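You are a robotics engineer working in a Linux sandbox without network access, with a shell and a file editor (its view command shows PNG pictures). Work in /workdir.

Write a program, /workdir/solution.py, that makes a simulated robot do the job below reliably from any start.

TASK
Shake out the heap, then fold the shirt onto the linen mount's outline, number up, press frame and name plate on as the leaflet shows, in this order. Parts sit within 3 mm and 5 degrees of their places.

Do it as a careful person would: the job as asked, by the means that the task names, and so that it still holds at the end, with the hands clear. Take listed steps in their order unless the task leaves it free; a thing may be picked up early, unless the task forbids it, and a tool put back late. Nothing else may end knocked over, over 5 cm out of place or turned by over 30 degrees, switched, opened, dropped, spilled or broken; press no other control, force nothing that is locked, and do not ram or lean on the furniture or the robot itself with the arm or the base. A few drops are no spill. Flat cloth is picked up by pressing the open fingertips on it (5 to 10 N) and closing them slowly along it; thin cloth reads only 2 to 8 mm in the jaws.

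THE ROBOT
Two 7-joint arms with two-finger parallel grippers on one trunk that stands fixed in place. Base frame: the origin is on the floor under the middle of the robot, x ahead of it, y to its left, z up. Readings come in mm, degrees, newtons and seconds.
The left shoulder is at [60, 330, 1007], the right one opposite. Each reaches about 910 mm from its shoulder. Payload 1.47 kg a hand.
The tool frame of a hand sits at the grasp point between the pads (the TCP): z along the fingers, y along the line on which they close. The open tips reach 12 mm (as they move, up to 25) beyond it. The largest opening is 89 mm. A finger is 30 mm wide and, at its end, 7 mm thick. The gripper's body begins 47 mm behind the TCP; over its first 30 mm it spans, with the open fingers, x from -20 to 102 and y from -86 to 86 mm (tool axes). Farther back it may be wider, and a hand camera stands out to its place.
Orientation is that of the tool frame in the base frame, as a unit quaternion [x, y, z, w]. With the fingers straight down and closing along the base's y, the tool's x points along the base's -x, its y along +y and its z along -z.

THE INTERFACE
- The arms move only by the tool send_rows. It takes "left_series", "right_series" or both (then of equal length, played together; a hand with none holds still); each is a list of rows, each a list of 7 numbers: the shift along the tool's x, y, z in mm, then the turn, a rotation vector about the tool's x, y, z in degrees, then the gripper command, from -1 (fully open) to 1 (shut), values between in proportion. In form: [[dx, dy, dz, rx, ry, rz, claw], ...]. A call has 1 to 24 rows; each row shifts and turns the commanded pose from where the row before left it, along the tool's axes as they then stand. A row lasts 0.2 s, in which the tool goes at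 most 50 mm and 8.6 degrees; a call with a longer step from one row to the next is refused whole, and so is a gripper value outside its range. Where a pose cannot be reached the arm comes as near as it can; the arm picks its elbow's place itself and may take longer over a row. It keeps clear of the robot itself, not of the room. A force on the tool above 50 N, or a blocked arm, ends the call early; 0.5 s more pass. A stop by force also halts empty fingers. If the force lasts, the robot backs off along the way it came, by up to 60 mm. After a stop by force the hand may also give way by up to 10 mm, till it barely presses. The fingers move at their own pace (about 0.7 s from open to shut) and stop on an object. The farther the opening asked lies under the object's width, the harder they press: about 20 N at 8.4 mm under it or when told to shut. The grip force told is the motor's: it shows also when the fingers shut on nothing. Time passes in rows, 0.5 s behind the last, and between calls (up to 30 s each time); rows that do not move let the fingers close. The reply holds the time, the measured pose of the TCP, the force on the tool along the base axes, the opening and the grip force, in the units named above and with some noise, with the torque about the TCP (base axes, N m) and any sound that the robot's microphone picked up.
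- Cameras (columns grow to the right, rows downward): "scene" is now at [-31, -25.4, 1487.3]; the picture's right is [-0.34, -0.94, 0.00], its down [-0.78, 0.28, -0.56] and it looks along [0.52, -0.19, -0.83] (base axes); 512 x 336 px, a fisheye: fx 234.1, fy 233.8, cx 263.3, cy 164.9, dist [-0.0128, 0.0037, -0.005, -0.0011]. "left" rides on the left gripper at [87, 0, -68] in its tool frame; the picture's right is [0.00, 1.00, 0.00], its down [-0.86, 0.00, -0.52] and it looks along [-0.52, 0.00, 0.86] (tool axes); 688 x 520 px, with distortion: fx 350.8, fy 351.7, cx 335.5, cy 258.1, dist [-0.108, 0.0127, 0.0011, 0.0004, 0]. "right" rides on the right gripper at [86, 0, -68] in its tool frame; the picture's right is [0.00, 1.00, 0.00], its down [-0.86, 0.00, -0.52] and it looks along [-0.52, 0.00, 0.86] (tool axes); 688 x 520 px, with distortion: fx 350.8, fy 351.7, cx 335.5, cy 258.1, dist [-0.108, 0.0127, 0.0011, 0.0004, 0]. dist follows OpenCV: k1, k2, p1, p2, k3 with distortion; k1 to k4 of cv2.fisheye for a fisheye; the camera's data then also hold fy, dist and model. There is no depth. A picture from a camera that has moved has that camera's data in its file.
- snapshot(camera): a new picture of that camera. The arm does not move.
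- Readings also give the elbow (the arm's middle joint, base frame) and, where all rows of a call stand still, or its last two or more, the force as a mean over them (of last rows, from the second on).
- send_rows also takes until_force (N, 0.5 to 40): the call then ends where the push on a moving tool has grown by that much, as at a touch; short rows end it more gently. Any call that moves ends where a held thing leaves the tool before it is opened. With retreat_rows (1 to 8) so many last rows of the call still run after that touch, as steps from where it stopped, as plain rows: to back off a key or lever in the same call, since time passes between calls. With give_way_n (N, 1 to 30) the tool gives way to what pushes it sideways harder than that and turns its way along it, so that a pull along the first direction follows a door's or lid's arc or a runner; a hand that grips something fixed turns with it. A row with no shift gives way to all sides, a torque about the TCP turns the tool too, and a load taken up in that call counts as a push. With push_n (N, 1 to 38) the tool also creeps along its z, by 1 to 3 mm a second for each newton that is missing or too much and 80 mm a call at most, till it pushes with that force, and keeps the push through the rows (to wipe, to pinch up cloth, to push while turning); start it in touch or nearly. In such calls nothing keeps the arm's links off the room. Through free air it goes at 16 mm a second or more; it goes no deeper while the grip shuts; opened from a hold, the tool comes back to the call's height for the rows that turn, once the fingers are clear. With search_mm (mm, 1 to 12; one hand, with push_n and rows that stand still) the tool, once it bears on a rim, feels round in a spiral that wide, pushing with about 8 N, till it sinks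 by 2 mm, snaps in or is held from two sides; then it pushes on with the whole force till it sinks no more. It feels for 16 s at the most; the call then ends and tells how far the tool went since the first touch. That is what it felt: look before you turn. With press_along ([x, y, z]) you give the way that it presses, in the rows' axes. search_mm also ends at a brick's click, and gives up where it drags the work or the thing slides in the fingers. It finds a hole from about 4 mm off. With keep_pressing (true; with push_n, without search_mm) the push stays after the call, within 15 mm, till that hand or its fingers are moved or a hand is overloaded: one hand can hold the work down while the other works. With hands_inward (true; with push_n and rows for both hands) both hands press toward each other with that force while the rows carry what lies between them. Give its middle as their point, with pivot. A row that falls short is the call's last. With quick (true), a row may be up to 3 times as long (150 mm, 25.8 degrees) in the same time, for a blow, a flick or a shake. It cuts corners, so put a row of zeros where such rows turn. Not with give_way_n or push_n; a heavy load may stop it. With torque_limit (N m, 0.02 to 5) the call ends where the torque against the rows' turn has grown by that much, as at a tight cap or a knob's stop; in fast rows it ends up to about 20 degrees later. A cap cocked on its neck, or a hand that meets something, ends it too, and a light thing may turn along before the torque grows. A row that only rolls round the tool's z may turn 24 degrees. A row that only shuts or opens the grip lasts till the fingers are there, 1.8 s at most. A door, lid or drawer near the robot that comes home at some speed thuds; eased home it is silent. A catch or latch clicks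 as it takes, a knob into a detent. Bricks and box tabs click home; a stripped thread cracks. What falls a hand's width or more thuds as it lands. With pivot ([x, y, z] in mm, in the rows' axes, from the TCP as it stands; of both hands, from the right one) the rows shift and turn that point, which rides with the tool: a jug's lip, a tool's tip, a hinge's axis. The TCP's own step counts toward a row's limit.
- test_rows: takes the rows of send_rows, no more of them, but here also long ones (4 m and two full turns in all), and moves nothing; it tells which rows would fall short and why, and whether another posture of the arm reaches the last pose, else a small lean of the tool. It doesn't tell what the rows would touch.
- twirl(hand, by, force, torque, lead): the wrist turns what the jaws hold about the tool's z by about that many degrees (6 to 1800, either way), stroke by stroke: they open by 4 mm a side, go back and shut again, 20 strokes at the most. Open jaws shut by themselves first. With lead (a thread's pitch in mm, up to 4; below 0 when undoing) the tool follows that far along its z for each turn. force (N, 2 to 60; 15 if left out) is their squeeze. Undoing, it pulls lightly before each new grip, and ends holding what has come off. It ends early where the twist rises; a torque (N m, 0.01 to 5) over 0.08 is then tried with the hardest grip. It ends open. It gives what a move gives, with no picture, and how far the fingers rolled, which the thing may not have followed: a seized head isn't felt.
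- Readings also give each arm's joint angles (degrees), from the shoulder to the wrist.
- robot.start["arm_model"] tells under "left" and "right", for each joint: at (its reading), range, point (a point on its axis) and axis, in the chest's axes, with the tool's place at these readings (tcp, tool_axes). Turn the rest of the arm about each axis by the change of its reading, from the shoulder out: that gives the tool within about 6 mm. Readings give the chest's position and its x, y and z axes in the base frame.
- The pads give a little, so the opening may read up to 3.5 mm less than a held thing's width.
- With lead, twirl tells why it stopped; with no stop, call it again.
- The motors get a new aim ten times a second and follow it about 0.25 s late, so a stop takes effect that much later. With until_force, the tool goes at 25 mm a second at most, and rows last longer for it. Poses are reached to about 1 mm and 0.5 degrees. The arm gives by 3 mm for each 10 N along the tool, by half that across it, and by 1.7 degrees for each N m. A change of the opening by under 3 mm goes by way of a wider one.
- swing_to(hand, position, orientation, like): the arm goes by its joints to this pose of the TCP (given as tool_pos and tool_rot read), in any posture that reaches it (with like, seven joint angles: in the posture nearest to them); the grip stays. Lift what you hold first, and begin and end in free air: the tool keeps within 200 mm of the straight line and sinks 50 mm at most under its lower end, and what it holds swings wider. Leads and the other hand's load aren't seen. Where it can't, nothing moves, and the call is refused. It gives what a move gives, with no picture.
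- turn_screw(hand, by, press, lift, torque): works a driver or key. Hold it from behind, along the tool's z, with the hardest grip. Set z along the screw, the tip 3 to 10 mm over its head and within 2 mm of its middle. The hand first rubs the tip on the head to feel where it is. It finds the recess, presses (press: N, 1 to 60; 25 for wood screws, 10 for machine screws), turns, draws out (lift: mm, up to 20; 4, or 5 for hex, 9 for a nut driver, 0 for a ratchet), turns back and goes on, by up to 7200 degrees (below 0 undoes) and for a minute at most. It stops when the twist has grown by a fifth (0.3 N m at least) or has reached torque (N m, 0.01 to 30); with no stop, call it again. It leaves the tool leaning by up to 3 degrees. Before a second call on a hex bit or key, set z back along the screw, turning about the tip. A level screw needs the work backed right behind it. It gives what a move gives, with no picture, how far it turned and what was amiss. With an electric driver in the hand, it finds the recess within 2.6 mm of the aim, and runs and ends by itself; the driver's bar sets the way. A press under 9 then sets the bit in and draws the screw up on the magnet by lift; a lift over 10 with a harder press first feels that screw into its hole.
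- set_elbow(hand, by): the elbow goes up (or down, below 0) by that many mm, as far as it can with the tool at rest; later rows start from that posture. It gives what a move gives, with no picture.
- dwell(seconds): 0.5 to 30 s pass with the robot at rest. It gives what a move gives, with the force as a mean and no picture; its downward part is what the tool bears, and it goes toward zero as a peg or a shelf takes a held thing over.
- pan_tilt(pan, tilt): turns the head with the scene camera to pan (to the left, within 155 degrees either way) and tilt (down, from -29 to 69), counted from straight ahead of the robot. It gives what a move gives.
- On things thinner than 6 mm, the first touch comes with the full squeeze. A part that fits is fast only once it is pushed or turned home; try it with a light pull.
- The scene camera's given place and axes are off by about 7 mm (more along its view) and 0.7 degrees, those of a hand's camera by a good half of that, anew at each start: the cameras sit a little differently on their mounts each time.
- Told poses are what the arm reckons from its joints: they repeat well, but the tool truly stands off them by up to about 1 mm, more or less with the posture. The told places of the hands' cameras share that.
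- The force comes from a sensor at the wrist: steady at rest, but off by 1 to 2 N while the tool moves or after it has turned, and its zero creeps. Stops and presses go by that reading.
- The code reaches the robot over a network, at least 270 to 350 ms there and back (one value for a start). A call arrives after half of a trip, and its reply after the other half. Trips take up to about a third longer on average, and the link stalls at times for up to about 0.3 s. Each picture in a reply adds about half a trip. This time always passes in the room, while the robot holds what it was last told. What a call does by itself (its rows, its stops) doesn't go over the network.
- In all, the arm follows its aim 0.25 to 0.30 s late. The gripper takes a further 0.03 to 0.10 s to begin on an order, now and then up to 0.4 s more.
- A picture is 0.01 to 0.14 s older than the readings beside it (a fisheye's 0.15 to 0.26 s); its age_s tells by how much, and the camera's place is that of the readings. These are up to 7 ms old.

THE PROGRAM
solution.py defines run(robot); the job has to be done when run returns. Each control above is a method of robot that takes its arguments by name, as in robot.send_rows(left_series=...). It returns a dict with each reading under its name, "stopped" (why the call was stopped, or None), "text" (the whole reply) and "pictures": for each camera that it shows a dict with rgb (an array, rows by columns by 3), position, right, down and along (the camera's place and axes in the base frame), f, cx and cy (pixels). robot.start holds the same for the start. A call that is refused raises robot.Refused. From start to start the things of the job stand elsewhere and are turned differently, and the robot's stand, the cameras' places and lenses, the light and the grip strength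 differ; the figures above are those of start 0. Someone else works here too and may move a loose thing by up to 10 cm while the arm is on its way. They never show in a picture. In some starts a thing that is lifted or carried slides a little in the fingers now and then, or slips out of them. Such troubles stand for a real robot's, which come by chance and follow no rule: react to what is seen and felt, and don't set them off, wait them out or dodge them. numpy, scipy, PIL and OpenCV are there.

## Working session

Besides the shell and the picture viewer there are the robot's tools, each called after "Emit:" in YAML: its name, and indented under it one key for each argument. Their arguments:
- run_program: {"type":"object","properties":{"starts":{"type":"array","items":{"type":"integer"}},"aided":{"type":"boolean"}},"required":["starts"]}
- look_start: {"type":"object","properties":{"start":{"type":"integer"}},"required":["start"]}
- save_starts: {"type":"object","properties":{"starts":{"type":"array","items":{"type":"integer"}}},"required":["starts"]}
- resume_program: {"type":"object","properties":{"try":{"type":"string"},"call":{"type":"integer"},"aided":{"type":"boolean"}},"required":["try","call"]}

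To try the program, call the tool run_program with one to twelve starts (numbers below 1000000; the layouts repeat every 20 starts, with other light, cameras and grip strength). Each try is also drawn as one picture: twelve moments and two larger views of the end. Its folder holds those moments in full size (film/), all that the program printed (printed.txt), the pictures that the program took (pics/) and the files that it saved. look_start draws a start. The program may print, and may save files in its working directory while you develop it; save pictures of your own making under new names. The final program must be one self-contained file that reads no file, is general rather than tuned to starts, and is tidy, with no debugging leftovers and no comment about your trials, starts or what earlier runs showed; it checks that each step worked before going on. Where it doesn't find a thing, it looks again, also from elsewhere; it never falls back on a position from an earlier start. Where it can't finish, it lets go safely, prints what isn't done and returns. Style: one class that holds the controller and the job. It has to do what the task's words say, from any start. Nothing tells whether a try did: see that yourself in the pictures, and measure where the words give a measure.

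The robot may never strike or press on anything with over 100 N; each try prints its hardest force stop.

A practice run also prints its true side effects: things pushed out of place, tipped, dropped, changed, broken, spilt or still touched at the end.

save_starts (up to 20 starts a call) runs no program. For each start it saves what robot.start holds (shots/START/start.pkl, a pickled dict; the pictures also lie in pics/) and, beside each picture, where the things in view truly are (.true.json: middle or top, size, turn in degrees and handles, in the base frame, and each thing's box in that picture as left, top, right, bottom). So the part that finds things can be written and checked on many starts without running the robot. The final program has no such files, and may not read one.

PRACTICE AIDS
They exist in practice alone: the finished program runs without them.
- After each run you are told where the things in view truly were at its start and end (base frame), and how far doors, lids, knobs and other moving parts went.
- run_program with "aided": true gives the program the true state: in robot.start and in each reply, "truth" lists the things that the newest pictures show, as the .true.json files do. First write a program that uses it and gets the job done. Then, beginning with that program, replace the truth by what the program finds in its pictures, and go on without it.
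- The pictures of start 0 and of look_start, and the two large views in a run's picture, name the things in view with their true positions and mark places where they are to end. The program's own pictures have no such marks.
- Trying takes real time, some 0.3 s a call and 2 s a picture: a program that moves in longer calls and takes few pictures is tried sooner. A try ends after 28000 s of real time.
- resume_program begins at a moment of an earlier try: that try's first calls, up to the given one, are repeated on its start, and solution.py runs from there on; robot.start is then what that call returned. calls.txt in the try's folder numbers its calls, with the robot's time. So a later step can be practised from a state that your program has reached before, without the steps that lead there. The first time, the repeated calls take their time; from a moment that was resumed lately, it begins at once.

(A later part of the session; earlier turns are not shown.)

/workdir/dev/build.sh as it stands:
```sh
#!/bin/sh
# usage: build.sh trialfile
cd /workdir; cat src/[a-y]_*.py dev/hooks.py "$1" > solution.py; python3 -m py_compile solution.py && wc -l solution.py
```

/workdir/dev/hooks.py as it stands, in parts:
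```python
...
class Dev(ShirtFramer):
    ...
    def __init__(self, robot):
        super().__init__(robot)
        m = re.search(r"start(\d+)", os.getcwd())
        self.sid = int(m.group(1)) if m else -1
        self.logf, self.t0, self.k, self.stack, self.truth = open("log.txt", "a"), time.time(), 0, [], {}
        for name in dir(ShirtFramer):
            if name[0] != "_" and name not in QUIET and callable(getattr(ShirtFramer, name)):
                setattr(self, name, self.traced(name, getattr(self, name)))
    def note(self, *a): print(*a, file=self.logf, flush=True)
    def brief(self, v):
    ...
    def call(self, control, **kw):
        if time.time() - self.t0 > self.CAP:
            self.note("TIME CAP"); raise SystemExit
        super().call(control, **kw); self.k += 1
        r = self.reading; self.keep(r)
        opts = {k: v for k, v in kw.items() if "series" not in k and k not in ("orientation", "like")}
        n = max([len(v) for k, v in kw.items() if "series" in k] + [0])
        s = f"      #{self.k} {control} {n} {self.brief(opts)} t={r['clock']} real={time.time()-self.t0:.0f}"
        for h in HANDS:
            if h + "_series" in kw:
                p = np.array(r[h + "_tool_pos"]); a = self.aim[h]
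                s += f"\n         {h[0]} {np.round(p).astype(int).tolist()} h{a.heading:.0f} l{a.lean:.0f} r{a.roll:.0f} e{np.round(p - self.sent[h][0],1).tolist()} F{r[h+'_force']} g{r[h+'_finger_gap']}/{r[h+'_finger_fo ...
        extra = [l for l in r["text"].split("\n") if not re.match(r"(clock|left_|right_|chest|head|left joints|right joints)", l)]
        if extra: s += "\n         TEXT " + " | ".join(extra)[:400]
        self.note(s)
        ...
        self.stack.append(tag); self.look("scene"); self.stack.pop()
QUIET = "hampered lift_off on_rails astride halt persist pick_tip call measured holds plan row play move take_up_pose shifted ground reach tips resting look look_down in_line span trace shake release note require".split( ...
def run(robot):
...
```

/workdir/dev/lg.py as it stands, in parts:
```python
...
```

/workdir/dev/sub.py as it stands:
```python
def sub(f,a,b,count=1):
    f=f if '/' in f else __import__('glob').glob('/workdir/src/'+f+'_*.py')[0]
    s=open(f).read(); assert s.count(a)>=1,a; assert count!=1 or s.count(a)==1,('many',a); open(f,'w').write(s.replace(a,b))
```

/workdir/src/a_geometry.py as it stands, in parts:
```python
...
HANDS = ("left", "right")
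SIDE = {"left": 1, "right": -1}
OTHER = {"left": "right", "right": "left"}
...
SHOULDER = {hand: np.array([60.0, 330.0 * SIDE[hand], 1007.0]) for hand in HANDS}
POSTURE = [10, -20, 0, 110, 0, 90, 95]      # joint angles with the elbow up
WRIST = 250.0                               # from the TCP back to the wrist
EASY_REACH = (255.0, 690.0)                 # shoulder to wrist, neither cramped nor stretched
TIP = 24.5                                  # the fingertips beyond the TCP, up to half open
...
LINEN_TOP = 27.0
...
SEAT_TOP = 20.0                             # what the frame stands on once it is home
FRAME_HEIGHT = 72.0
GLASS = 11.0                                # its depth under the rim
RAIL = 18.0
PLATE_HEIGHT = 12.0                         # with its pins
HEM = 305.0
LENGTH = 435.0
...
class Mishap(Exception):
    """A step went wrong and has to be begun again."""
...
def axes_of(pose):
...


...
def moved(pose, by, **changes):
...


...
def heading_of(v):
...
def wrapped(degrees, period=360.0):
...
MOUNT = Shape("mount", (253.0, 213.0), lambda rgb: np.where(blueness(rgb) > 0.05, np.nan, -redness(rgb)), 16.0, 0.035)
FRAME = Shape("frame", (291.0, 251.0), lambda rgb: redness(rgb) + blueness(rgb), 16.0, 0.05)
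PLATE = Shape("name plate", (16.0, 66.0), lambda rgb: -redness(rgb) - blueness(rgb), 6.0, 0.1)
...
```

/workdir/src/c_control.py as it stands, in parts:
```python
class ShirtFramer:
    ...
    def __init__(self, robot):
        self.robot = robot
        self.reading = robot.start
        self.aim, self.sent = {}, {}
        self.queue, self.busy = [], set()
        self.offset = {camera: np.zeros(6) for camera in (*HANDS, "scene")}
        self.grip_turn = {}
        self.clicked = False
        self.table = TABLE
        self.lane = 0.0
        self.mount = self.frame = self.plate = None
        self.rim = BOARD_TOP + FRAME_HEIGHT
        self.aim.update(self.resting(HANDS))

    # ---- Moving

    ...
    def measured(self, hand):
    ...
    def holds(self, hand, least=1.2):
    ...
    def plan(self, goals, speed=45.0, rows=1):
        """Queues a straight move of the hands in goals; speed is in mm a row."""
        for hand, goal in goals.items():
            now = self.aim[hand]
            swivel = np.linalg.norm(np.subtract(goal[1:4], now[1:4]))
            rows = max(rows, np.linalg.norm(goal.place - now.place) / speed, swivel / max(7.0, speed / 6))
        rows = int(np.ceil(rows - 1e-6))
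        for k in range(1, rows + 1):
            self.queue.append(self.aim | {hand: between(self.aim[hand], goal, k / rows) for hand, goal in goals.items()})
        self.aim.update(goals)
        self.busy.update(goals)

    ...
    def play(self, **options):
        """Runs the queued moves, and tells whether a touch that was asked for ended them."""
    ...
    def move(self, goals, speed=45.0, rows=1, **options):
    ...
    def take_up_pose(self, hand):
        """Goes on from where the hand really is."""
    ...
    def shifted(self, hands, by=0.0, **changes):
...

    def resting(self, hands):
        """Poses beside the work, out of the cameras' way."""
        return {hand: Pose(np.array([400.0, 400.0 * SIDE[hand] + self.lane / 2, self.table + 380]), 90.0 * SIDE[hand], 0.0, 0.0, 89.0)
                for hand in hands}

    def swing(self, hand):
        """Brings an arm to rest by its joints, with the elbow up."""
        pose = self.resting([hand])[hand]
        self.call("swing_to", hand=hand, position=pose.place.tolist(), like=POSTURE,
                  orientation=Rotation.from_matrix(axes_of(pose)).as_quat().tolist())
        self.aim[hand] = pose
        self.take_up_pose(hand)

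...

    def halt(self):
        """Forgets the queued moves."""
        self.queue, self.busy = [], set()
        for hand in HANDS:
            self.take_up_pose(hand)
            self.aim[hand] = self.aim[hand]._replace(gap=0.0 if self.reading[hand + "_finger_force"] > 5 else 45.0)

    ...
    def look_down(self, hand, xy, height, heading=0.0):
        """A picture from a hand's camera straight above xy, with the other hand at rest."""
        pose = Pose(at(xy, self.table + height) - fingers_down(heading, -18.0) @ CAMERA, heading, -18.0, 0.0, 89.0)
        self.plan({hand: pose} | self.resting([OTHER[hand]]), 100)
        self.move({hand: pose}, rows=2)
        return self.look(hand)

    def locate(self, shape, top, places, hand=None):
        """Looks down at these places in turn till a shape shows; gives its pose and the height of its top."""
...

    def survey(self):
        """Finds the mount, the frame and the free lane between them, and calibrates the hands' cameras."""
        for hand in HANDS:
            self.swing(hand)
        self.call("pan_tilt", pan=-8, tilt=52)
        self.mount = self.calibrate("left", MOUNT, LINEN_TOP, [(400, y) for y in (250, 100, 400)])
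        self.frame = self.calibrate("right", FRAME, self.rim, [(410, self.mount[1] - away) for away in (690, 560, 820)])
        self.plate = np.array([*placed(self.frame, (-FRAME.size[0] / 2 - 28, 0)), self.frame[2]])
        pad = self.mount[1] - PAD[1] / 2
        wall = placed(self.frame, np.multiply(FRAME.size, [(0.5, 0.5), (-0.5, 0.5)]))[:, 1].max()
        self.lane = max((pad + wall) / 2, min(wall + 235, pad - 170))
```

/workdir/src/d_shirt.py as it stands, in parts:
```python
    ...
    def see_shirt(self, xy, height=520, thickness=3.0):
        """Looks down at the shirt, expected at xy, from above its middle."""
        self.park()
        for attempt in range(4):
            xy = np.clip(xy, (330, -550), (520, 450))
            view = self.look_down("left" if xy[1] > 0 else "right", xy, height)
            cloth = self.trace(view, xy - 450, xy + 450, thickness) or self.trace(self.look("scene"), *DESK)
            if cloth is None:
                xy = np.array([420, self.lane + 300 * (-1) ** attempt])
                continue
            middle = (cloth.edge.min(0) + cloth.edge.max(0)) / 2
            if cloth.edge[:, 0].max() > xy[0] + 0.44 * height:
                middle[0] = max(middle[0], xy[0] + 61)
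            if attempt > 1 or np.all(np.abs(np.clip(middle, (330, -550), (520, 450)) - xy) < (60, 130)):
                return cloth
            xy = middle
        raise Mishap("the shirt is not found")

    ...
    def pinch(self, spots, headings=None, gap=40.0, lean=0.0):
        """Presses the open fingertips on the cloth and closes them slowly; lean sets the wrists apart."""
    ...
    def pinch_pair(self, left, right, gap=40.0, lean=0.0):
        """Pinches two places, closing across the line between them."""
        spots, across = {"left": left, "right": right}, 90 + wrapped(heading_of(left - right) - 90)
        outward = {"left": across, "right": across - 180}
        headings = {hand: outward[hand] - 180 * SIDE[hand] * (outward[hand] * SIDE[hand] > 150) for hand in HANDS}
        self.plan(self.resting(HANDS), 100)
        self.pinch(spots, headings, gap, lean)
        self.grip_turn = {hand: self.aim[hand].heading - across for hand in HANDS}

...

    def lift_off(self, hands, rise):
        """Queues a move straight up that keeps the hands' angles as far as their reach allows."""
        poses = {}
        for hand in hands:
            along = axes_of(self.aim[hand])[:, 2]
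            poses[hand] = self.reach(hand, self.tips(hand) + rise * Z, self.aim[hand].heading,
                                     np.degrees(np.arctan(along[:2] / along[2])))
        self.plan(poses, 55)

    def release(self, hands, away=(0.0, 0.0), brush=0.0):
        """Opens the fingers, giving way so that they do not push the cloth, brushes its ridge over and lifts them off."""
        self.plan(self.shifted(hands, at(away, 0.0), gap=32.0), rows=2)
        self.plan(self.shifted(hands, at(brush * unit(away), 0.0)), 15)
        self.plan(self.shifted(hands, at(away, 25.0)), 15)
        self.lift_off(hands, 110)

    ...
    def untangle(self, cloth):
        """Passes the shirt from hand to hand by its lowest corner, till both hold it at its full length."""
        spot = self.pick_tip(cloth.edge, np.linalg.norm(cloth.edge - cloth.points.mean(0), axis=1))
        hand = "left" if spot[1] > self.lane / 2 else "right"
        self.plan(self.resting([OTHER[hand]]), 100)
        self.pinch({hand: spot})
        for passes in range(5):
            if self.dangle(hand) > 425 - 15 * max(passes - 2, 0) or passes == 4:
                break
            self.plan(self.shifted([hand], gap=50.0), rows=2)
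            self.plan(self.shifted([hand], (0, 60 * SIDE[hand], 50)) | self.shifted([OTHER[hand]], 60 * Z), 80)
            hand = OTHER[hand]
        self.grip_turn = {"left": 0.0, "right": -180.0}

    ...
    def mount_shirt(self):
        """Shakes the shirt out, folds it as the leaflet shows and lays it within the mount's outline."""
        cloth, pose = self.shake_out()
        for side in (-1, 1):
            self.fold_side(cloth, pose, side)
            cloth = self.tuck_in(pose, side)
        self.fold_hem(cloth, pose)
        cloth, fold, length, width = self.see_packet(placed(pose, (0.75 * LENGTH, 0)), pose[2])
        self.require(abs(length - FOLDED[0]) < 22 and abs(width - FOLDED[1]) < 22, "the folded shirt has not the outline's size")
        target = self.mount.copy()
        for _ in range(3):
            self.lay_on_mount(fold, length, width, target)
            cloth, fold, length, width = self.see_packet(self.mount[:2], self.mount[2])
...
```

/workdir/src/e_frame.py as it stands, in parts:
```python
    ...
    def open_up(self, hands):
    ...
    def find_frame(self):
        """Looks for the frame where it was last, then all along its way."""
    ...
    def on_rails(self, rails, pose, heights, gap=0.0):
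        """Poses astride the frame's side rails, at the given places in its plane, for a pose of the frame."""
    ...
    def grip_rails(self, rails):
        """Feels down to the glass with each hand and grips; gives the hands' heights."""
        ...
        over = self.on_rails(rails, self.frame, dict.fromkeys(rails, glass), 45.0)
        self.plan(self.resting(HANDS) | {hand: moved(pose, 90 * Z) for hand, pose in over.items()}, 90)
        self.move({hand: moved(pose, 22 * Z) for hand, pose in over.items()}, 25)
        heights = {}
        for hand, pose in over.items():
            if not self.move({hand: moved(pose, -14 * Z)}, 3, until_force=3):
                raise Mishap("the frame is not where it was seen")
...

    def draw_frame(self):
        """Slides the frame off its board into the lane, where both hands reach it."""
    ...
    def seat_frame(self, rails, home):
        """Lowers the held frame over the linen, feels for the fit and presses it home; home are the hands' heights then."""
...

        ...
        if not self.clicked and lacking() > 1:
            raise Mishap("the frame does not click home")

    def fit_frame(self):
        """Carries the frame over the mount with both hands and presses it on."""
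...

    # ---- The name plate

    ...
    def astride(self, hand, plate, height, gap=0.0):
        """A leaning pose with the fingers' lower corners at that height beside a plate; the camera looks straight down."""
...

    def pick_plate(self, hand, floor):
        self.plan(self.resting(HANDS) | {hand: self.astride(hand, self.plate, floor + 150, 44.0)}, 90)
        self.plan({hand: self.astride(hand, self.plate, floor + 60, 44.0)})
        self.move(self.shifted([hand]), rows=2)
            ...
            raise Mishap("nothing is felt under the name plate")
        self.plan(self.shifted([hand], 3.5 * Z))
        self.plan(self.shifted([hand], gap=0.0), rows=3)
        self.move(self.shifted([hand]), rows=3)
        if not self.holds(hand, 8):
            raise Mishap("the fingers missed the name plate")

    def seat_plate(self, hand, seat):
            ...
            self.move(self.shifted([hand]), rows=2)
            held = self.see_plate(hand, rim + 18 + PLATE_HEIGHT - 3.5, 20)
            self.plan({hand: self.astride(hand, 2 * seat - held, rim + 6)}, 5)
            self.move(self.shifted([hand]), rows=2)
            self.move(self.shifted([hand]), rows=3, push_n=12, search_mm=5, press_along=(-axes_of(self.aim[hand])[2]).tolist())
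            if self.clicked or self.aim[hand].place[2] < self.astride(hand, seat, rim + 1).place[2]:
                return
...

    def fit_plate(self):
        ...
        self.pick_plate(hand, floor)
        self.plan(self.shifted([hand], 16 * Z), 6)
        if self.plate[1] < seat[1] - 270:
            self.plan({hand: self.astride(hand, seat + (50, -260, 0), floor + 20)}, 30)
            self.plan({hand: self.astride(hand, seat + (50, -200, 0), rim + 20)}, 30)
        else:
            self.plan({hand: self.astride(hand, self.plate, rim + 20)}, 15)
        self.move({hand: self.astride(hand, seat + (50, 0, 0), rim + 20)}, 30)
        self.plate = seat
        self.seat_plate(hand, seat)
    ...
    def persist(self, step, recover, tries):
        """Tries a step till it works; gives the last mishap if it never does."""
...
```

```bash
cd /workdir; cp -r src old/src013; python3 - <<'E'
import sys; sys.path.insert(0,'dev')
from sub import sub
sub('a','POSTURE = [10, -20, 0, 110, 0, 90, 95]      # joint angles with the elbow up\n','')
s=open('src/c_control.py').read()
a=s.index('    def swing(self, hand):'); b=s.index('    def halt(self):')
s=s[:a]+'''    def swing(self, hand, pose):
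        """Brings a free arm to a pose by its joints, with the elbow up and so clear of the walls."""
        outward = heading_of(pose.place - WRIST * axes_of(pose)[:, 2] - SHOULDER[hand])
        posture = [-SIDE[hand] * outward, -20, 0, 110, 0, 90, SIDE[hand] * wrapped(pose.heading - outward)]
        self.play()
        place, axes = self.measured(hand)
        if np.linalg.norm(place - pose.place) > 3 or np.abs(axes - axes_of(pose)).max() > 0.03:
            with suppress(Mishap):
                self.call("swing_to", hand=hand, position=pose.place.tolist(), like=[float(q) for q in posture],
                          orientation=Rotation.from_matrix(axes_of(pose)).as_quat().tolist())
                self.aim[hand] = pose._replace(gap=self.aim[hand].gap)
            self.take_up_pose(hand)
        if np.linalg.norm(self.aim[hand].place - pose.place) > 3 or self.aim[hand].gap != pose.gap:
            self.move({hand: pose}, 90, rows=2)

    def park(self, hands=HANDS):
        """Runs what is queued and takes the hands up and out of the way."""
        low = [hand for hand in hands if self.aim[hand].place[2] < self.table + 170]
        with suppress(Mishap):
            if low:
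                self.lift_off(low, self.table + 190 - min(self.aim[hand].place[2] for hand in low))
            self.play()
        for hand, pose in self.resting(hands).items():
            with suppress(Mishap):
                self.swing(hand, pose)

'''+s[b:]
open('src/c_control.py','w').write(s)
# move lift_off into the control part
d=open('src/d_shirt.py').read()
a=d.index('    def lift_off('); b=d.index('    def release(')
lo=d[a:b]; open('src/d_shirt.py','w').write(d[:a]+d[b:])
sub('c','    def resting(self, hands):',lo+'    def resting(self, hands):')
sub('c','''        self.plan({hand: pose} | self.resting([OTHER[hand]]), 100)
        self.move({hand: pose}, rows=2)
''','''        self.park([OTHER[hand]])
        self.swing(hand, pose)
''')
sub('c','''        for hand in HANDS:
            self.swing(hand)
        self.call("pan_tilt"''','''        self.park()
        self.call("pan_tilt"''')
sub('c','''        self.aim.update(self.resting(HANDS))
''','''        self.aim.update(self.resting(HANDS))
        self.halt()
''')
sub('c','''    def survey(self):''','''    def check_mount(self):
        """Makes sure that the mount is still where it was."""
        pose = self.locate(MOUNT, LINEN_TOP, [self.mount + (0, away, 0) for away in (0, 120, -120)], "left")[0]
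        if np.abs(pose - self.mount).max() > 2.5:
            self.mount = pose

    def survey(self):''')
sub('d','''        self.plan(self.resting(HANDS), 100)
        self.pinch(spots, headings, gap, lean)''','''        self.park()
        self.pinch(spots, headings, gap, lean)''')
sub('d','''        self.plan(self.resting([OTHER[hand]]), 100)
        self.pinch({hand: spot})''','''        self.park()
        self.pinch({hand: spot})''')
sub('d','''        self.plan(self.resting(HANDS), 100)
        self.pinch({cross:''','''        self.park()
        self.pinch({cross:''')
sub('d','''            self.plan(self.resting(HANDS), 100)
            self.pinch({hand: placed''','''            self.park()
            self.pinch({hand: placed''')
sub('d','''        target = self.mount.copy()
''','''        self.check_mount()
        target = self.mount.copy()
''')
sub('e','''        self.plan(self.resting(HANDS) | {hand: moved(pose, 90 * Z) for hand, pose in over.items()}, 90)
''','''        self.park()
        for hand, pose in over.items():
            self.swing(hand, moved(pose, 130 * Z))
''')
sub('e','moved(pose, -14 * Z)}, 3, until_force=3)','moved(pose, -24 * Z)}, 3, until_force=3)')
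s=open('src/e_frame.py').read()
a=s.index('    def fit_frame(self):'); b=s.index('    # ---- The name plate')
s=s[:a]+'''    def carry_frame(self):
        """Lifts the frame with both hands, carries it over the mount and presses it on."""
        rails = {hand: SIDE[hand] * np.array([-60.0, (FRAME.size[1] - RAIL) / 2]) for hand in HANDS}
        heights = self.grip_rails(rails)
        home = dict.fromkeys(HANDS, self.table + SEAT_TOP + FRAME_HEIGHT - GLASS + TIP + 0.5)
        clear = {hand: home[hand] + LINEN_TOP - SEAT_TOP + 55 for hand in HANDS}
        self.plan(self.on_rails(rails, self.frame, {hand: heights[hand] + 8 for hand in HANDS}), 4)
        self.plan(self.on_rails(rails, self.frame + 0.15 * (self.mount - self.frame), clear), 18)
        self.move(self.on_rails(rails, self.mount, clear), 25)
        if not all(self.holds(hand, RAIL - 6) for hand in HANDS):
            raise Mishap("the frame slipped")
        self.seat_frame(rails, home)
        self.open_up(HANDS)

    def fit_frame(self):
        """Brings the frame within reach of both hands, and onto the mount."""
        self.find_frame()
        if self.frame[1] < self.mount[1] - 420:
            self.draw_frame()
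            self.find_frame()
        if self.frame[1] < self.mount[1] - 270:
            self.check_mount()
        if "frame" not in self.home:
            self.carry_frame()
            self.find_frame()
        if np.linalg.norm(self.frame[:2] - self.mount[:2]) > 20:
            self.home.discard("frame")
            raise Mishap("the frame does not sit on the mount")

'''+s[b:]
open('src/e_frame.py','w').write(s)
sub('e','''            raise Mishap("the frame does not click home")
''','''            raise Mishap("the frame does not click home")
        self.home.add("frame")
''')
sub('c','''        self.clicked = False
        self.table''','''        self.clicked, self.home = False, set()
        self.table''')
sub('e','''        self.plan(self.resting(HANDS) | {hand: self.astride(hand, self.plate, floor + 150, 44.0)}, 90)
''','''        self.park()
        self.swing(hand, self.astride(hand, self.plate, floor + 160, 44.0))
''')
sub('e','''        self.plan(self.shifted([hand], 3.5 * Z))
        self.plan(self.shifted([hand], gap=0.0), rows=3)
        self.move(self.shifted([hand]), rows=3)
        if not self.holds(hand, 8):
            raise Mishap("the fingers missed the name plate")
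''','''        for rise in (PINS, 1.2, 1.2):
            self.plan(self.shifted([hand], gap=30.0), rows=2)
            self.plan(self.shifted([hand], rise * Z), rows=2)
            self.plan(self.shifted([hand], gap=0.0), rows=3)
            self.move(self.shifted([hand]), rows=3)
            if not self.holds(hand, PLATE.size[0] + 1):
                break
        if not self.holds(hand, 8) or self.holds(hand, PLATE.size[0] + 1):
            raise Mishap("the fingers missed the name plate")
''')
sub('e','''    def pick_plate(self, hand, floor):
''','''    def pick_plate(self, hand, floor):
        """Feels down to what the plate stands on, then grips it just above its pins and their slightly wider holder."""
''')
sub('a','''HEM = 305.0''','''PINS = 6.0
HEM = 305.0''')
sub('e','''rim + 18 + PLATE_HEIGHT - 3.5, 20)''','''rim + 18 + PLATE_HEIGHT - PINS, 20)''')
sub('e','''2 * seat - held, rim + 6)}, 5)''','''2 * seat - held, rim + PINS + 2.5)}, 5)''')
sub('e','''self.astride(hand, seat, rim + 1).place[2]''','''self.astride(hand, seat, rim + PINS / 2).place[2]''')
sub('e','''        self.plan(self.shifted([hand], 16 * Z), 6)
        if self.plate[1] < seat[1] - 270:
            self.plan({hand: self.astride(hand, seat + (50, -260, 0), floor + 20)}, 30)
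            self.plan({hand: self.astride(hand, seat + (50, -200, 0), rim + 20)}, 30)
        else:
            self.plan({hand: self.astride(hand, self.plate, rim + 20)}, 15)
        self.move({hand: self.astride(hand, seat + (50, 0, 0), rim + 20)}, 30)
''','''        self.move(self.shifted([hand], 12 * Z), 3)
        if self.plate[1] < seat[1] - 270:
            self.plan({hand: self.astride(hand, self.plate + (90, 60, 0), floor + 18)}, 30)
            self.plan({hand: self.astride(hand, seat + (90, -230, 0), floor + 18)}, 30)
            self.plan({hand: self.astride(hand, seat + (50, -200, 0), rim + 16)}, 30)
        else:
            self.plan({hand: self.astride(hand, self.plate, rim + 16)}, 15)
        self.move({hand: self.astride(hand, seat + (50, 0, 0), rim + 16)}, 30)
''')
sub('/workdir/dev/hooks.py','QUIET = "hampered','QUIET = "swing park hampered')
sub('/workdir/dev/hooks.py','''        super().__init__(robot)
''','''        super().__init__(robot)
''')
sub('/workdir/dev/hooks.py','''        for h in HANDS:
            if h + "_series" in kw:
                p = np.array(r[h + "_tool_pos"]); a = self.aim[h]''','''        for h in HANDS:
            if h + "_series" in kw or kw.get("hand") == h:
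                p = np.array(r[h + "_tool_pos"]); a = self.aim[h]''')
sub('/workdir/dev/hooks.py','''        super().call(control, **kw); self.k += 1
''','''        try: super().call(control, **kw)
        except Mishap as e:
            self.note("      REFUSED", control, self.brief({k: v for k, v in kw.items() if "series" not in k}), e); raise
        self.k += 1
''')
sub('/workdir/dev/hooks.py','("orientation", "like")','("orientation", "like", "position")')
E
grep -n "def halt" -A8 src/c_control.py; python3 dev/lg.py 013 0 '> run' 8 | cut -c1-200; cat dev/sheet.py | head -40
```

```text
161:    def halt(self):
162-        """Forgets the queued moves."""
163-        self.queue, self.busy = [], set()
164-        for hand in HANDS:
165-            self.take_up_pose(hand)
166-            self.aim[hand] = self.aim[hand]._replace(gap=0.0 if self.reading[hand + "_finger_force"] > 5 else 45.0)
167-
168-    # ---- Looking
169-
> run() 
 > survey() 
 > swing(left) 
 #1 swing_to 0 {hand:left,position:(400,400,1120)} t=5.3
 > swing(right) 
 #2 swing_to 0 {hand:right,position:(400,-400,1120)} t=8
 #3 pan_tilt 0 {pan:-8,tilt:52} t=9.5
 > calibrate(left,(mount,(253,213),<lambda>,16,0),27,((400,250),(400,100),(400,400))) 
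"""usage: sheet.py out cols cell files(pkl)...  hand pictures as top views, scene pictures as they are"""
import sys, pickle, numpy as np, cv2
exec(open('/workdir/dev/tv.py').read())
def ld2(f):
    d=pickle.load(open(f,'rb')); d['view']['rgb']=cv2.imread(f[:-4]+'.png')[:,:,::-1].astype(np.float32); return d['view'],d
def ground(d,xy):
    return 740+np.where(beyond(d['frame'],FRAME.size,xy)<0,83,18*(beyond(d['mount'],PAD,xy)<0)+9*(beyond(d['mount'],MOUNT.size,xy)<0))
def tile(f,cell,half=(300,330),marks=True):
    v,d=ld2(f)
    if f[-5]=='s' or d['frame'] is None:
        im=cv2.imread(f[:-4]+'.png'); 
        if f[-5]=='s': im=im[:300,90:420]
        im=cv2.resize(im,(int(2*half[1]/cell),int(2*half[0]/cell)),interpolation=cv2.INTER_CUBIC)
    else:
        c=np.array([468 if half[0]>=290 else v['place'][0],v['place'][1]]); P=grid(c-half,c+half,cell)
        im=topimg(sample(v,at(P,(ground(d,P) if beyond(d['mount'],PAD,c)<0 else 740)+3)))
        s=shirt(d)
        if s is not None and marks:
            for k,p in enumerate(s): cv2.putText(im,'hhssn'[k],tuple(np.add(pix(P,p,cell),(-3,3))),0,0.38,(0,255,255))
    p=f.split('/'); cv2.putText(im,p[-2].split('start')[-1]+' '+p[-1][1:-6],(2,12),0,0.42,(255,255,255),1,cv2.LINE_AA)
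    return im
if __name__=='__main__':
    import os
    half=tuple(map(int,os.environ.get('HALF','300,330').split(',')))
    sheet([tile(f,float(sys.argv[3]),half,not os.environ.get('NOMARK')) for f in sys.argv[4:]],sys.argv[1],int(sys.argv[2]))
```

```bash
cd /workdir; python3 - <<'E'
import sys; sys.path.insert(0,'dev')
from sub import sub
sub('c','''        pose = self.locate(MOUNT, LINEN_TOP, [self.mount + (0, away, 0) for away in (0, 120, -120)], "left")[0]
        if np.abs(pose - self.mount).max() > 2.5:
            self.mount = pose
''','''        with suppress(Mishap):
            pose = self.locate(MOUNT, LINEN_TOP, [self.mount + (0, away, 0) for away in (0, 120, -120)], "left")[0]
            if np.abs(pose - self.mount).max() > 2.5:
                self.mount = pose
''')
E
cat > dev/t4.py <<'E'
class Trial(Dev):
    CAP = 4500
    def require(self, fact, complaint):
        if not fact: self.note("REQUIRE FAILED", complaint)
    def run(self):
        k = ORDER.index(self.sid) if self.sid in ORDER else 0
        self.hem_brush = (0, 25)[k % 2]
        self.fold_inset, self.fold_gap = ((14, 40.0), (20, 56.0))[k // 2 % 2]
        self.fold_brush = (0, 20, 0)[k // 4]
        self.note("VARIANT", self.hem_brush, self.fold_inset, self.fold_gap, self.fold_brush)
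        self.note(self.persist(self.survey, self.halt, 3))
        m = self.persist(self.mount_shirt, self.put_cloth_down, 1)
        print("shirt", m); self.note("RESULT", m)
        if m and "within" not in str(m): return
        for step in (self.fit_frame, self.fit_plate):
            m = self.persist(step, self.set_down, 4)
            print(step.__name__, m); self.note("RESULT", m)
            if m: break
ORDER = [40, 41, 42, 45, 46, 47, 48, 49, 51, 53, 56, 59]
E
dev/build.sh dev/t4.py; (time python3 dev/mock.py 0 up) 2>&1 | tail -20 | cut -c1-250; grep -n "^ *[><!] \|RESULT\|REQUIRE\|Traceback\|Error" /tmp/mock/m_start0/log.txt | cut -c1-170 | head -120
```

```text
1301 solution.py
CRASH

real	0m37.677s
user	0m35.863s
sys	0m0.332s
1:> run() 
3: > survey() 
13:  > calibrate(left,(mount,(253.0,213.0),<lambda>,16.0,0.0),27.0,((400,250),(400,100),(400,400))) 
14:   > locate((mount,(253.0,213.0),<lambda>,16.0,0.0),27.0,((400,250),(400,100),(400,400)),left) 
18:   < locate = ([379.9, 249.1, 0.0],29.7)
28:  < calibrate = [380.0, 249.0, 0.0]
29:  > calibrate(right,(frame,(291.0,251.0),<lambda>,16.0,0.1),83.0,((410,-441.0),(410,-311.0),(410,-571.0))) 
30:   > locate((frame,(291.0,251.0),<lambda>,16.0,0.1),83.0,((410,-441.0),(410,-311.0),(410,-571.0)),right) 
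36:   < locate = ([412.1, -461.0, -2.0],84.1)
46:  < calibrate = [411.9, -461.0, -2.0]
48: > mount_shirt() 
49:  > shake_out() 
50:   > see_shirt([440.0, -95.4]) 
61:   < see_shirt = Cloth(A=1383,print=4252)
62:   > hem_spots(arr(799, 2)) 
63:   < hem_spots = ([318.0, 32.2],[318.0, -234.2])
64:   > flat_pose(Cloth(A=1383,print=4252),150) 
65:   > hang_by_hem([318.0, 32.2],[318.0, -234.2]) 
66:    > pinch_pair([318.0, 32.2],[318.0, -234.2]) 
69:     > pinch({left:[318.0, 32.2],right:[318.0, -234.2]},{left:90.0,right:-90.0},40.0,0.0) 
79:    > see_hanging((left,right)) 
81:    < see_hanging = (426.0,0)
82:   < hang_by_hem = False
83:   > turn_sleeves_back() 
84:   > lay_face_down() 
85:   > see_shirt([480.0, -55.4]) 
103:   < see_shirt = Cloth(A=1193,print=0)
104:   > hem_spots(arr(678, 2)) 
105:   > flat_pose(Cloth(A=1193,print=0),135) 
106:   < flat_pose = [702.7, 9.2, 182.5]
107:  < shake_out = (Cloth(A=1193,print=0),[702.7, 9.2, 182.5])
108:  > fold_side(Cloth(A=1193,print=0),[702.7, 9.2, 182.5],-1) 
111:   > pinch({left:[421.0, -132.6]},{left:0.0}) 
116:   > pinch({right:[673.8, -107.4]},{right:0.0}) 
122:   > fold_over({left:[417.8, -57.7],right:[671.7, -60.9]},{right:(0,10),left:(0,25)},15,{right:((0.1,18),(0.4,32),(0.8,22)),left:((0.2,35),(0.5,42),(0.8,22))}) 
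123:  > tuck_in([702.7, 9.2, 182.5],-1) 
124:   > see_shirt([485.4, -0.2]) {thickness:7}
139:   < see_shirt = Cloth(A=1039,print=0)
143:   > pinch({right:[552.1, -112.5]},{right:0.0}) {gap:30.0}
148:   > fold_over({right:[548.4, -27.7]},{right:(0,0)},15,{right:((0.3,12),(0.7,12))}) 
149:   > see_shirt([485.4, -0.2]) {thickness:7}
159:   < see_shirt = Cloth(A=1005,print=0)
163:   > pinch({right:[383.5, -109.6]},{right:0.0}) {gap:30.0}
168:   > fold_over({right:[380.5, -41.1]},{right:(0,0)},15,{right:((0.3,12),(0.7,12))}) 
169:   > see_shirt([485.4, -0.2]) {thickness:7}
179:   < see_shirt = Cloth(A=923,print=0)
183:   > pinch({right:[501.7, -81.2]},{right:0.0}) {gap:30.0}
188:   > fold_over({right:[500.4, -49.9]},{right:(0,0)},15,{right:((0.3,12),(0.7,12))}) 
189:   > see_shirt([485.4, -0.2]) {thickness:7}
199:   < see_shirt = Cloth(A=921,print=0)
201:REQUIRE FAILED a side is not folded straight
202:  < tuck_in = Cloth(A=921,print=0)
203:  > fold_side(Cloth(A=921,print=0),[702.7, 9.2, 182.5],1) 
206:   > pinch({right:[417.6, 137.2]},{right:0.0}) 
211:   > pinch({left:[663.6, 126.2]},{left:0.0}) 
217:   > fold_over({left:[665.9, 73.1],right:[422.1, 34.9]},{left:(0,-10),right:(0,-25)},15,{left:((0.1,18),(0.4,32),(0.8,22)),right:((0.2,35),(0.5,42),(0.8,22))}) 
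218:  > tuck_in([702.7, 9.2, 182.5],1) 
219:   > see_shirt([485.4, -0.2]) {thickness:7}
234:   < see_shirt = Cloth(A=728,print=0)
238:   > pinch({left:[384.7, 119.0]},{left:0.0}) {gap:30.0}
243:   > fold_over({left:[388.9, 20.7]},{left:(0,0)},15,{left:((0.3,12),(0.7,12))}) 
244:   > see_shirt([485.4, -0.2]) {thickness:7}
254:   < see_shirt = Cloth(A=659,print=0)
258:   > pinch({left:[665.7, 99.0]},{left:0.0}) {gap:30.0}
263:   > fold_over({left:[667.8, 52.2]},{left:(0,0)},15,{left:((0.3,12),(0.7,12))}) 
264:   > see_shirt([485.4, -0.2]) {thickness:7}
274:   < see_shirt = Cloth(A=644,print=0)
278:   > pinch({left:[648.4, 80.2]},{left:0.0}) {gap:30.0}
283:   > fold_over({left:[649.2, 62.2]},{left:(0,0)},15,{left:((0.3,12),(0.7,12))}) 
284:   > see_shirt([485.4, -0.2]) {thickness:7}
294:   < see_shirt = Cloth(A=644,print=0)
296:  < tuck_in = Cloth(A=644,print=0)
297:  > fold_hem(Cloth(A=644,print=0),[702.7, 9.2, 182.5]) 
298:   > pinch_pair([678.4, 76.5],[684.5, -65.4]) {lean:12}
301:    > pinch({left:[678.4, 76.5],right:[684.5, -65.4]},{left:92.5,right:-87.5},40.0,12) 
308:   > fold_over({left:[364.6, 62.9],right:[370.7, -79.0]},{left:(0,12),right:(0,-12)},24,{left:((0.1,75),(0.4,135),(0.7,128),(0.9,62)),right:((0.1,75),(0.4,135),(0.7,1
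309:  > see_packet([376.8, -4.9],182.5) 
310:   > see_shirt([376.8, -4.9],420) {thickness:12}
328:   < see_shirt = Cloth(A=374,print=0)
329:  < see_packet = (Cloth(A=374,print=0),[510.5, -20.4, 166.4],223.4,185.7)
330:  > check_mount() 
331:   > locate((mount,(253.0,213.0),<lambda>,16.0,0.0),27.0,([380.0, 249.0, 0.0],[380.0, 369.0, 0.0],[380.0, 129.0, 0.0]),left) 
337:   < locate = ([380.0, 249.0, -0.0],28.7)
338:  > lay_on_mount([510.5, -20.4, 166.4],223.4,185.7,[380.0, 249.0, 0.0]) 
339:   > pinch_pair([512.4, 46.9],[481.4, -81.1]) {gap:40.0,lean:12}
342:    > pinch({left:[512.4, 46.9],right:[481.4, -81.1]},{left:76.4,right:-103.6},40.0,12) 
353:  > see_packet([380.0, 249.0],0.0) 
354:   > see_shirt([380.0, 249.0],420) {thickness:12}
369:   < see_shirt = Cloth(A=428,print=1952)
370:  < see_packet = (Cloth(A=428,print=1952),[267.3, 210.8, 17.7],245.4,212.4)
371:REQUIRE FAILED the fold came apart
373:  > lay_on_mount([267.3, 210.8, 17.7],245.4,212.4,[392.7, 257.2, -12.4]) 
374:   > pinch_pair([256.6, 290.5],[304.7, 139.6]) {gap:40.0,lean:12}
377:    > pinch({left:[256.6, 290.5],right:[304.7, 139.6]},{left:107.7,right:-72.3},40.0,12) 
388:  > see_packet([380.0, 249.0],0.0) 
389:   > see_shirt([380.0, 249.0],420) {thickness:12}
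404:   < see_shirt = Cloth(A=495,print=2008)
405:  < see_packet = (Cloth(A=495,print=2008),[256.7, 208.8, 17.4],315.0,214.3)
406:REQUIRE FAILED the fold came apart
408:  > lay_on_mount([256.7, 208.8, 17.4],315.0,214.3,[385.4, 261.4, -24.5]) 
409:   > pinch_pair([246.1, 289.5],[294.0, 136.5]) {gap:40.0,lean:12}
412:    > pinch({left:[246.1, 289.5],right:[294.0, 136.5]},{left:107.4,right:-72.6},40.0,12) 
425:     ! pinch: the fingers closed on nothing
426:    ! pinch_pair: the fingers closed on nothing
427:   ! lay_on_mount: the fingers closed on nothing
428:  ! mount_shirt: the fingers closed on nothing
429: > put_cloth_down() 
430:Traceback (most recent call last):
460:Traceback (most recent call last):
493:IndexError: tuple index out of range
```

```bash
cd /workdir; sed -n 429,495p /tmp/mock/m_start0/log.txt | tail -30 | cut -c1-200
```

```text
    try: r = f(*a, **kw)
             ~^^^^^^^^^^
  File "/workdir/solution.py", line 1294, in run
    m = self.persist(self.mount_shirt, self.put_cloth_down, 1)
  File "/workdir/solution.py", line 1187, in persist
    recover()
    ~~~~~~~^^
  File "/workdir/solution.py", line 1227, in g
    try: r = f(*a, **kw)
             ~^^^^^^^^^^
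  File "/workdir/solution.py", line 690, in put_cloth_down
    self.move({hand: self.reach(hand, at(self.tips(hand), self.table + 120), self.aim[hand].heading) for hand in holding})
    ~~~~~~~~~^^^^^^^^^^^^^^^^^^^^^^^^^^^^^^^^^^^^^^^^^^^^^^^^^^^^^^^^^^^^^^^^^^^^^^^^^^^^^^^^^^^^^^^^^^^^^^^^^^^^^^^^^^^^^
  File "/workdir/solution.py", line 440, in move
    return self.play(**options)
           ~~~~~~~~~^^^^^^^^^^^
  File "/workdir/solution.py", line 423, in play
    self.call("send_rows", **series, **quick, **options)
    ~~~~~~~~~^^^^^^^^^^^^^^^^^^^^^^^^^^^^^^^^^^^^^^^^^^^
  File "/workdir/solution.py", line 1239, in call
    try: super().call(control, **kw)
         ~~~~~~~~~~~~^^^^^^^^^^^^^^^
  File "/workdir/solution.py", line 385, in call
    self.reading = getattr(self.robot, control)(**arguments)
                   ~~~~~~~~~~~~~~~~~~~~~~~~~~~~^^^^^^^^^^^^^
  File "/workdir/dev/mock.py", line 78, in send_rows
    assert A.shape[1] <= 24 and np.linalg.norm(A[..., :3], axis=-1).max() <= 50 * k and np.linalg.norm(A[..., 3:6], axis=-1).max() <= 8.6 * k and not (quick and push_n), A
           ~~~~~~~^^^
IndexError: tuple index out of range
```

```bash
cd /workdir; python3 - <<'E'
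import sys; sys.path.insert(0,'dev')
from sub import sub
sub('c','''        rows = int(np.ceil(rows - 1e-6))
''','''        rows = int(np.ceil(rows - 1e-6)) if goals else 0
''')
sub('/workdir/dev/t4.py','self.put_cloth_down, 1)','self.put_cloth_down, 1 + (time.time() - self.t0 < 0))')
sub('/workdir/dev/t4.py','''        m = self.persist(self.mount_shirt, self.put_cloth_down, 1 + (time.time() - self.t0 < 0))
''','''        m = self.persist(self.mount_shirt, self.put_cloth_down, 1)
        if m and time.time() - self.t0 < 3000:
            self.note("AGAIN", m); m = self.persist(self.mount_shirt, self.put_cloth_down, 1)
''')
E
dev/build.sh dev/t4.py; (python3 dev/mock.py 16 heap > /tmp/m16.txt 2>&1 &) ; python3 dev/mock.py 5 down 2>&1 | tail -8 | cut -c1-250; sleep 20; cat /tmp/m16.txt | tail -8 | cut -c1-250; grep -n "RESULT\|Error\|AGAIN" /tmp/mock/m_start{5,16}/log.txt | cut -c1-170 | head
```

```text
1303 solution.py
shirt the shirt does not lie within the outline
g the fingers missed the frame's rail
471 |WARN left row 0 hits|WARN left row 1 hits|WARN left row 2 hits|WARN left row 3 hits|WARN left row 4 hits|WARN left row 5 hits|WARN left row 6 hits
shirt the shirt does not lie within the outline
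g the fingers missed the frame's rail
/tmp/mock/m_start5/log.txt:438:AGAIN the shirt does not lie within the outline
/tmp/mock/m_start5/log.txt:1070:RESULT the shirt does not lie within the outline
/tmp/mock/m_start5/log.txt:1219:RESULT the fingers missed the frame's rail
/tmp/mock/m_start16/log.txt:538:AGAIN the shirt does not lie within the outline
/tmp/mock/m_start16/log.txt:1034:RESULT the shirt does not lie within the outline
/tmp/mock/m_start16/log.txt:1183:RESULT the fingers missed the frame's rail
```

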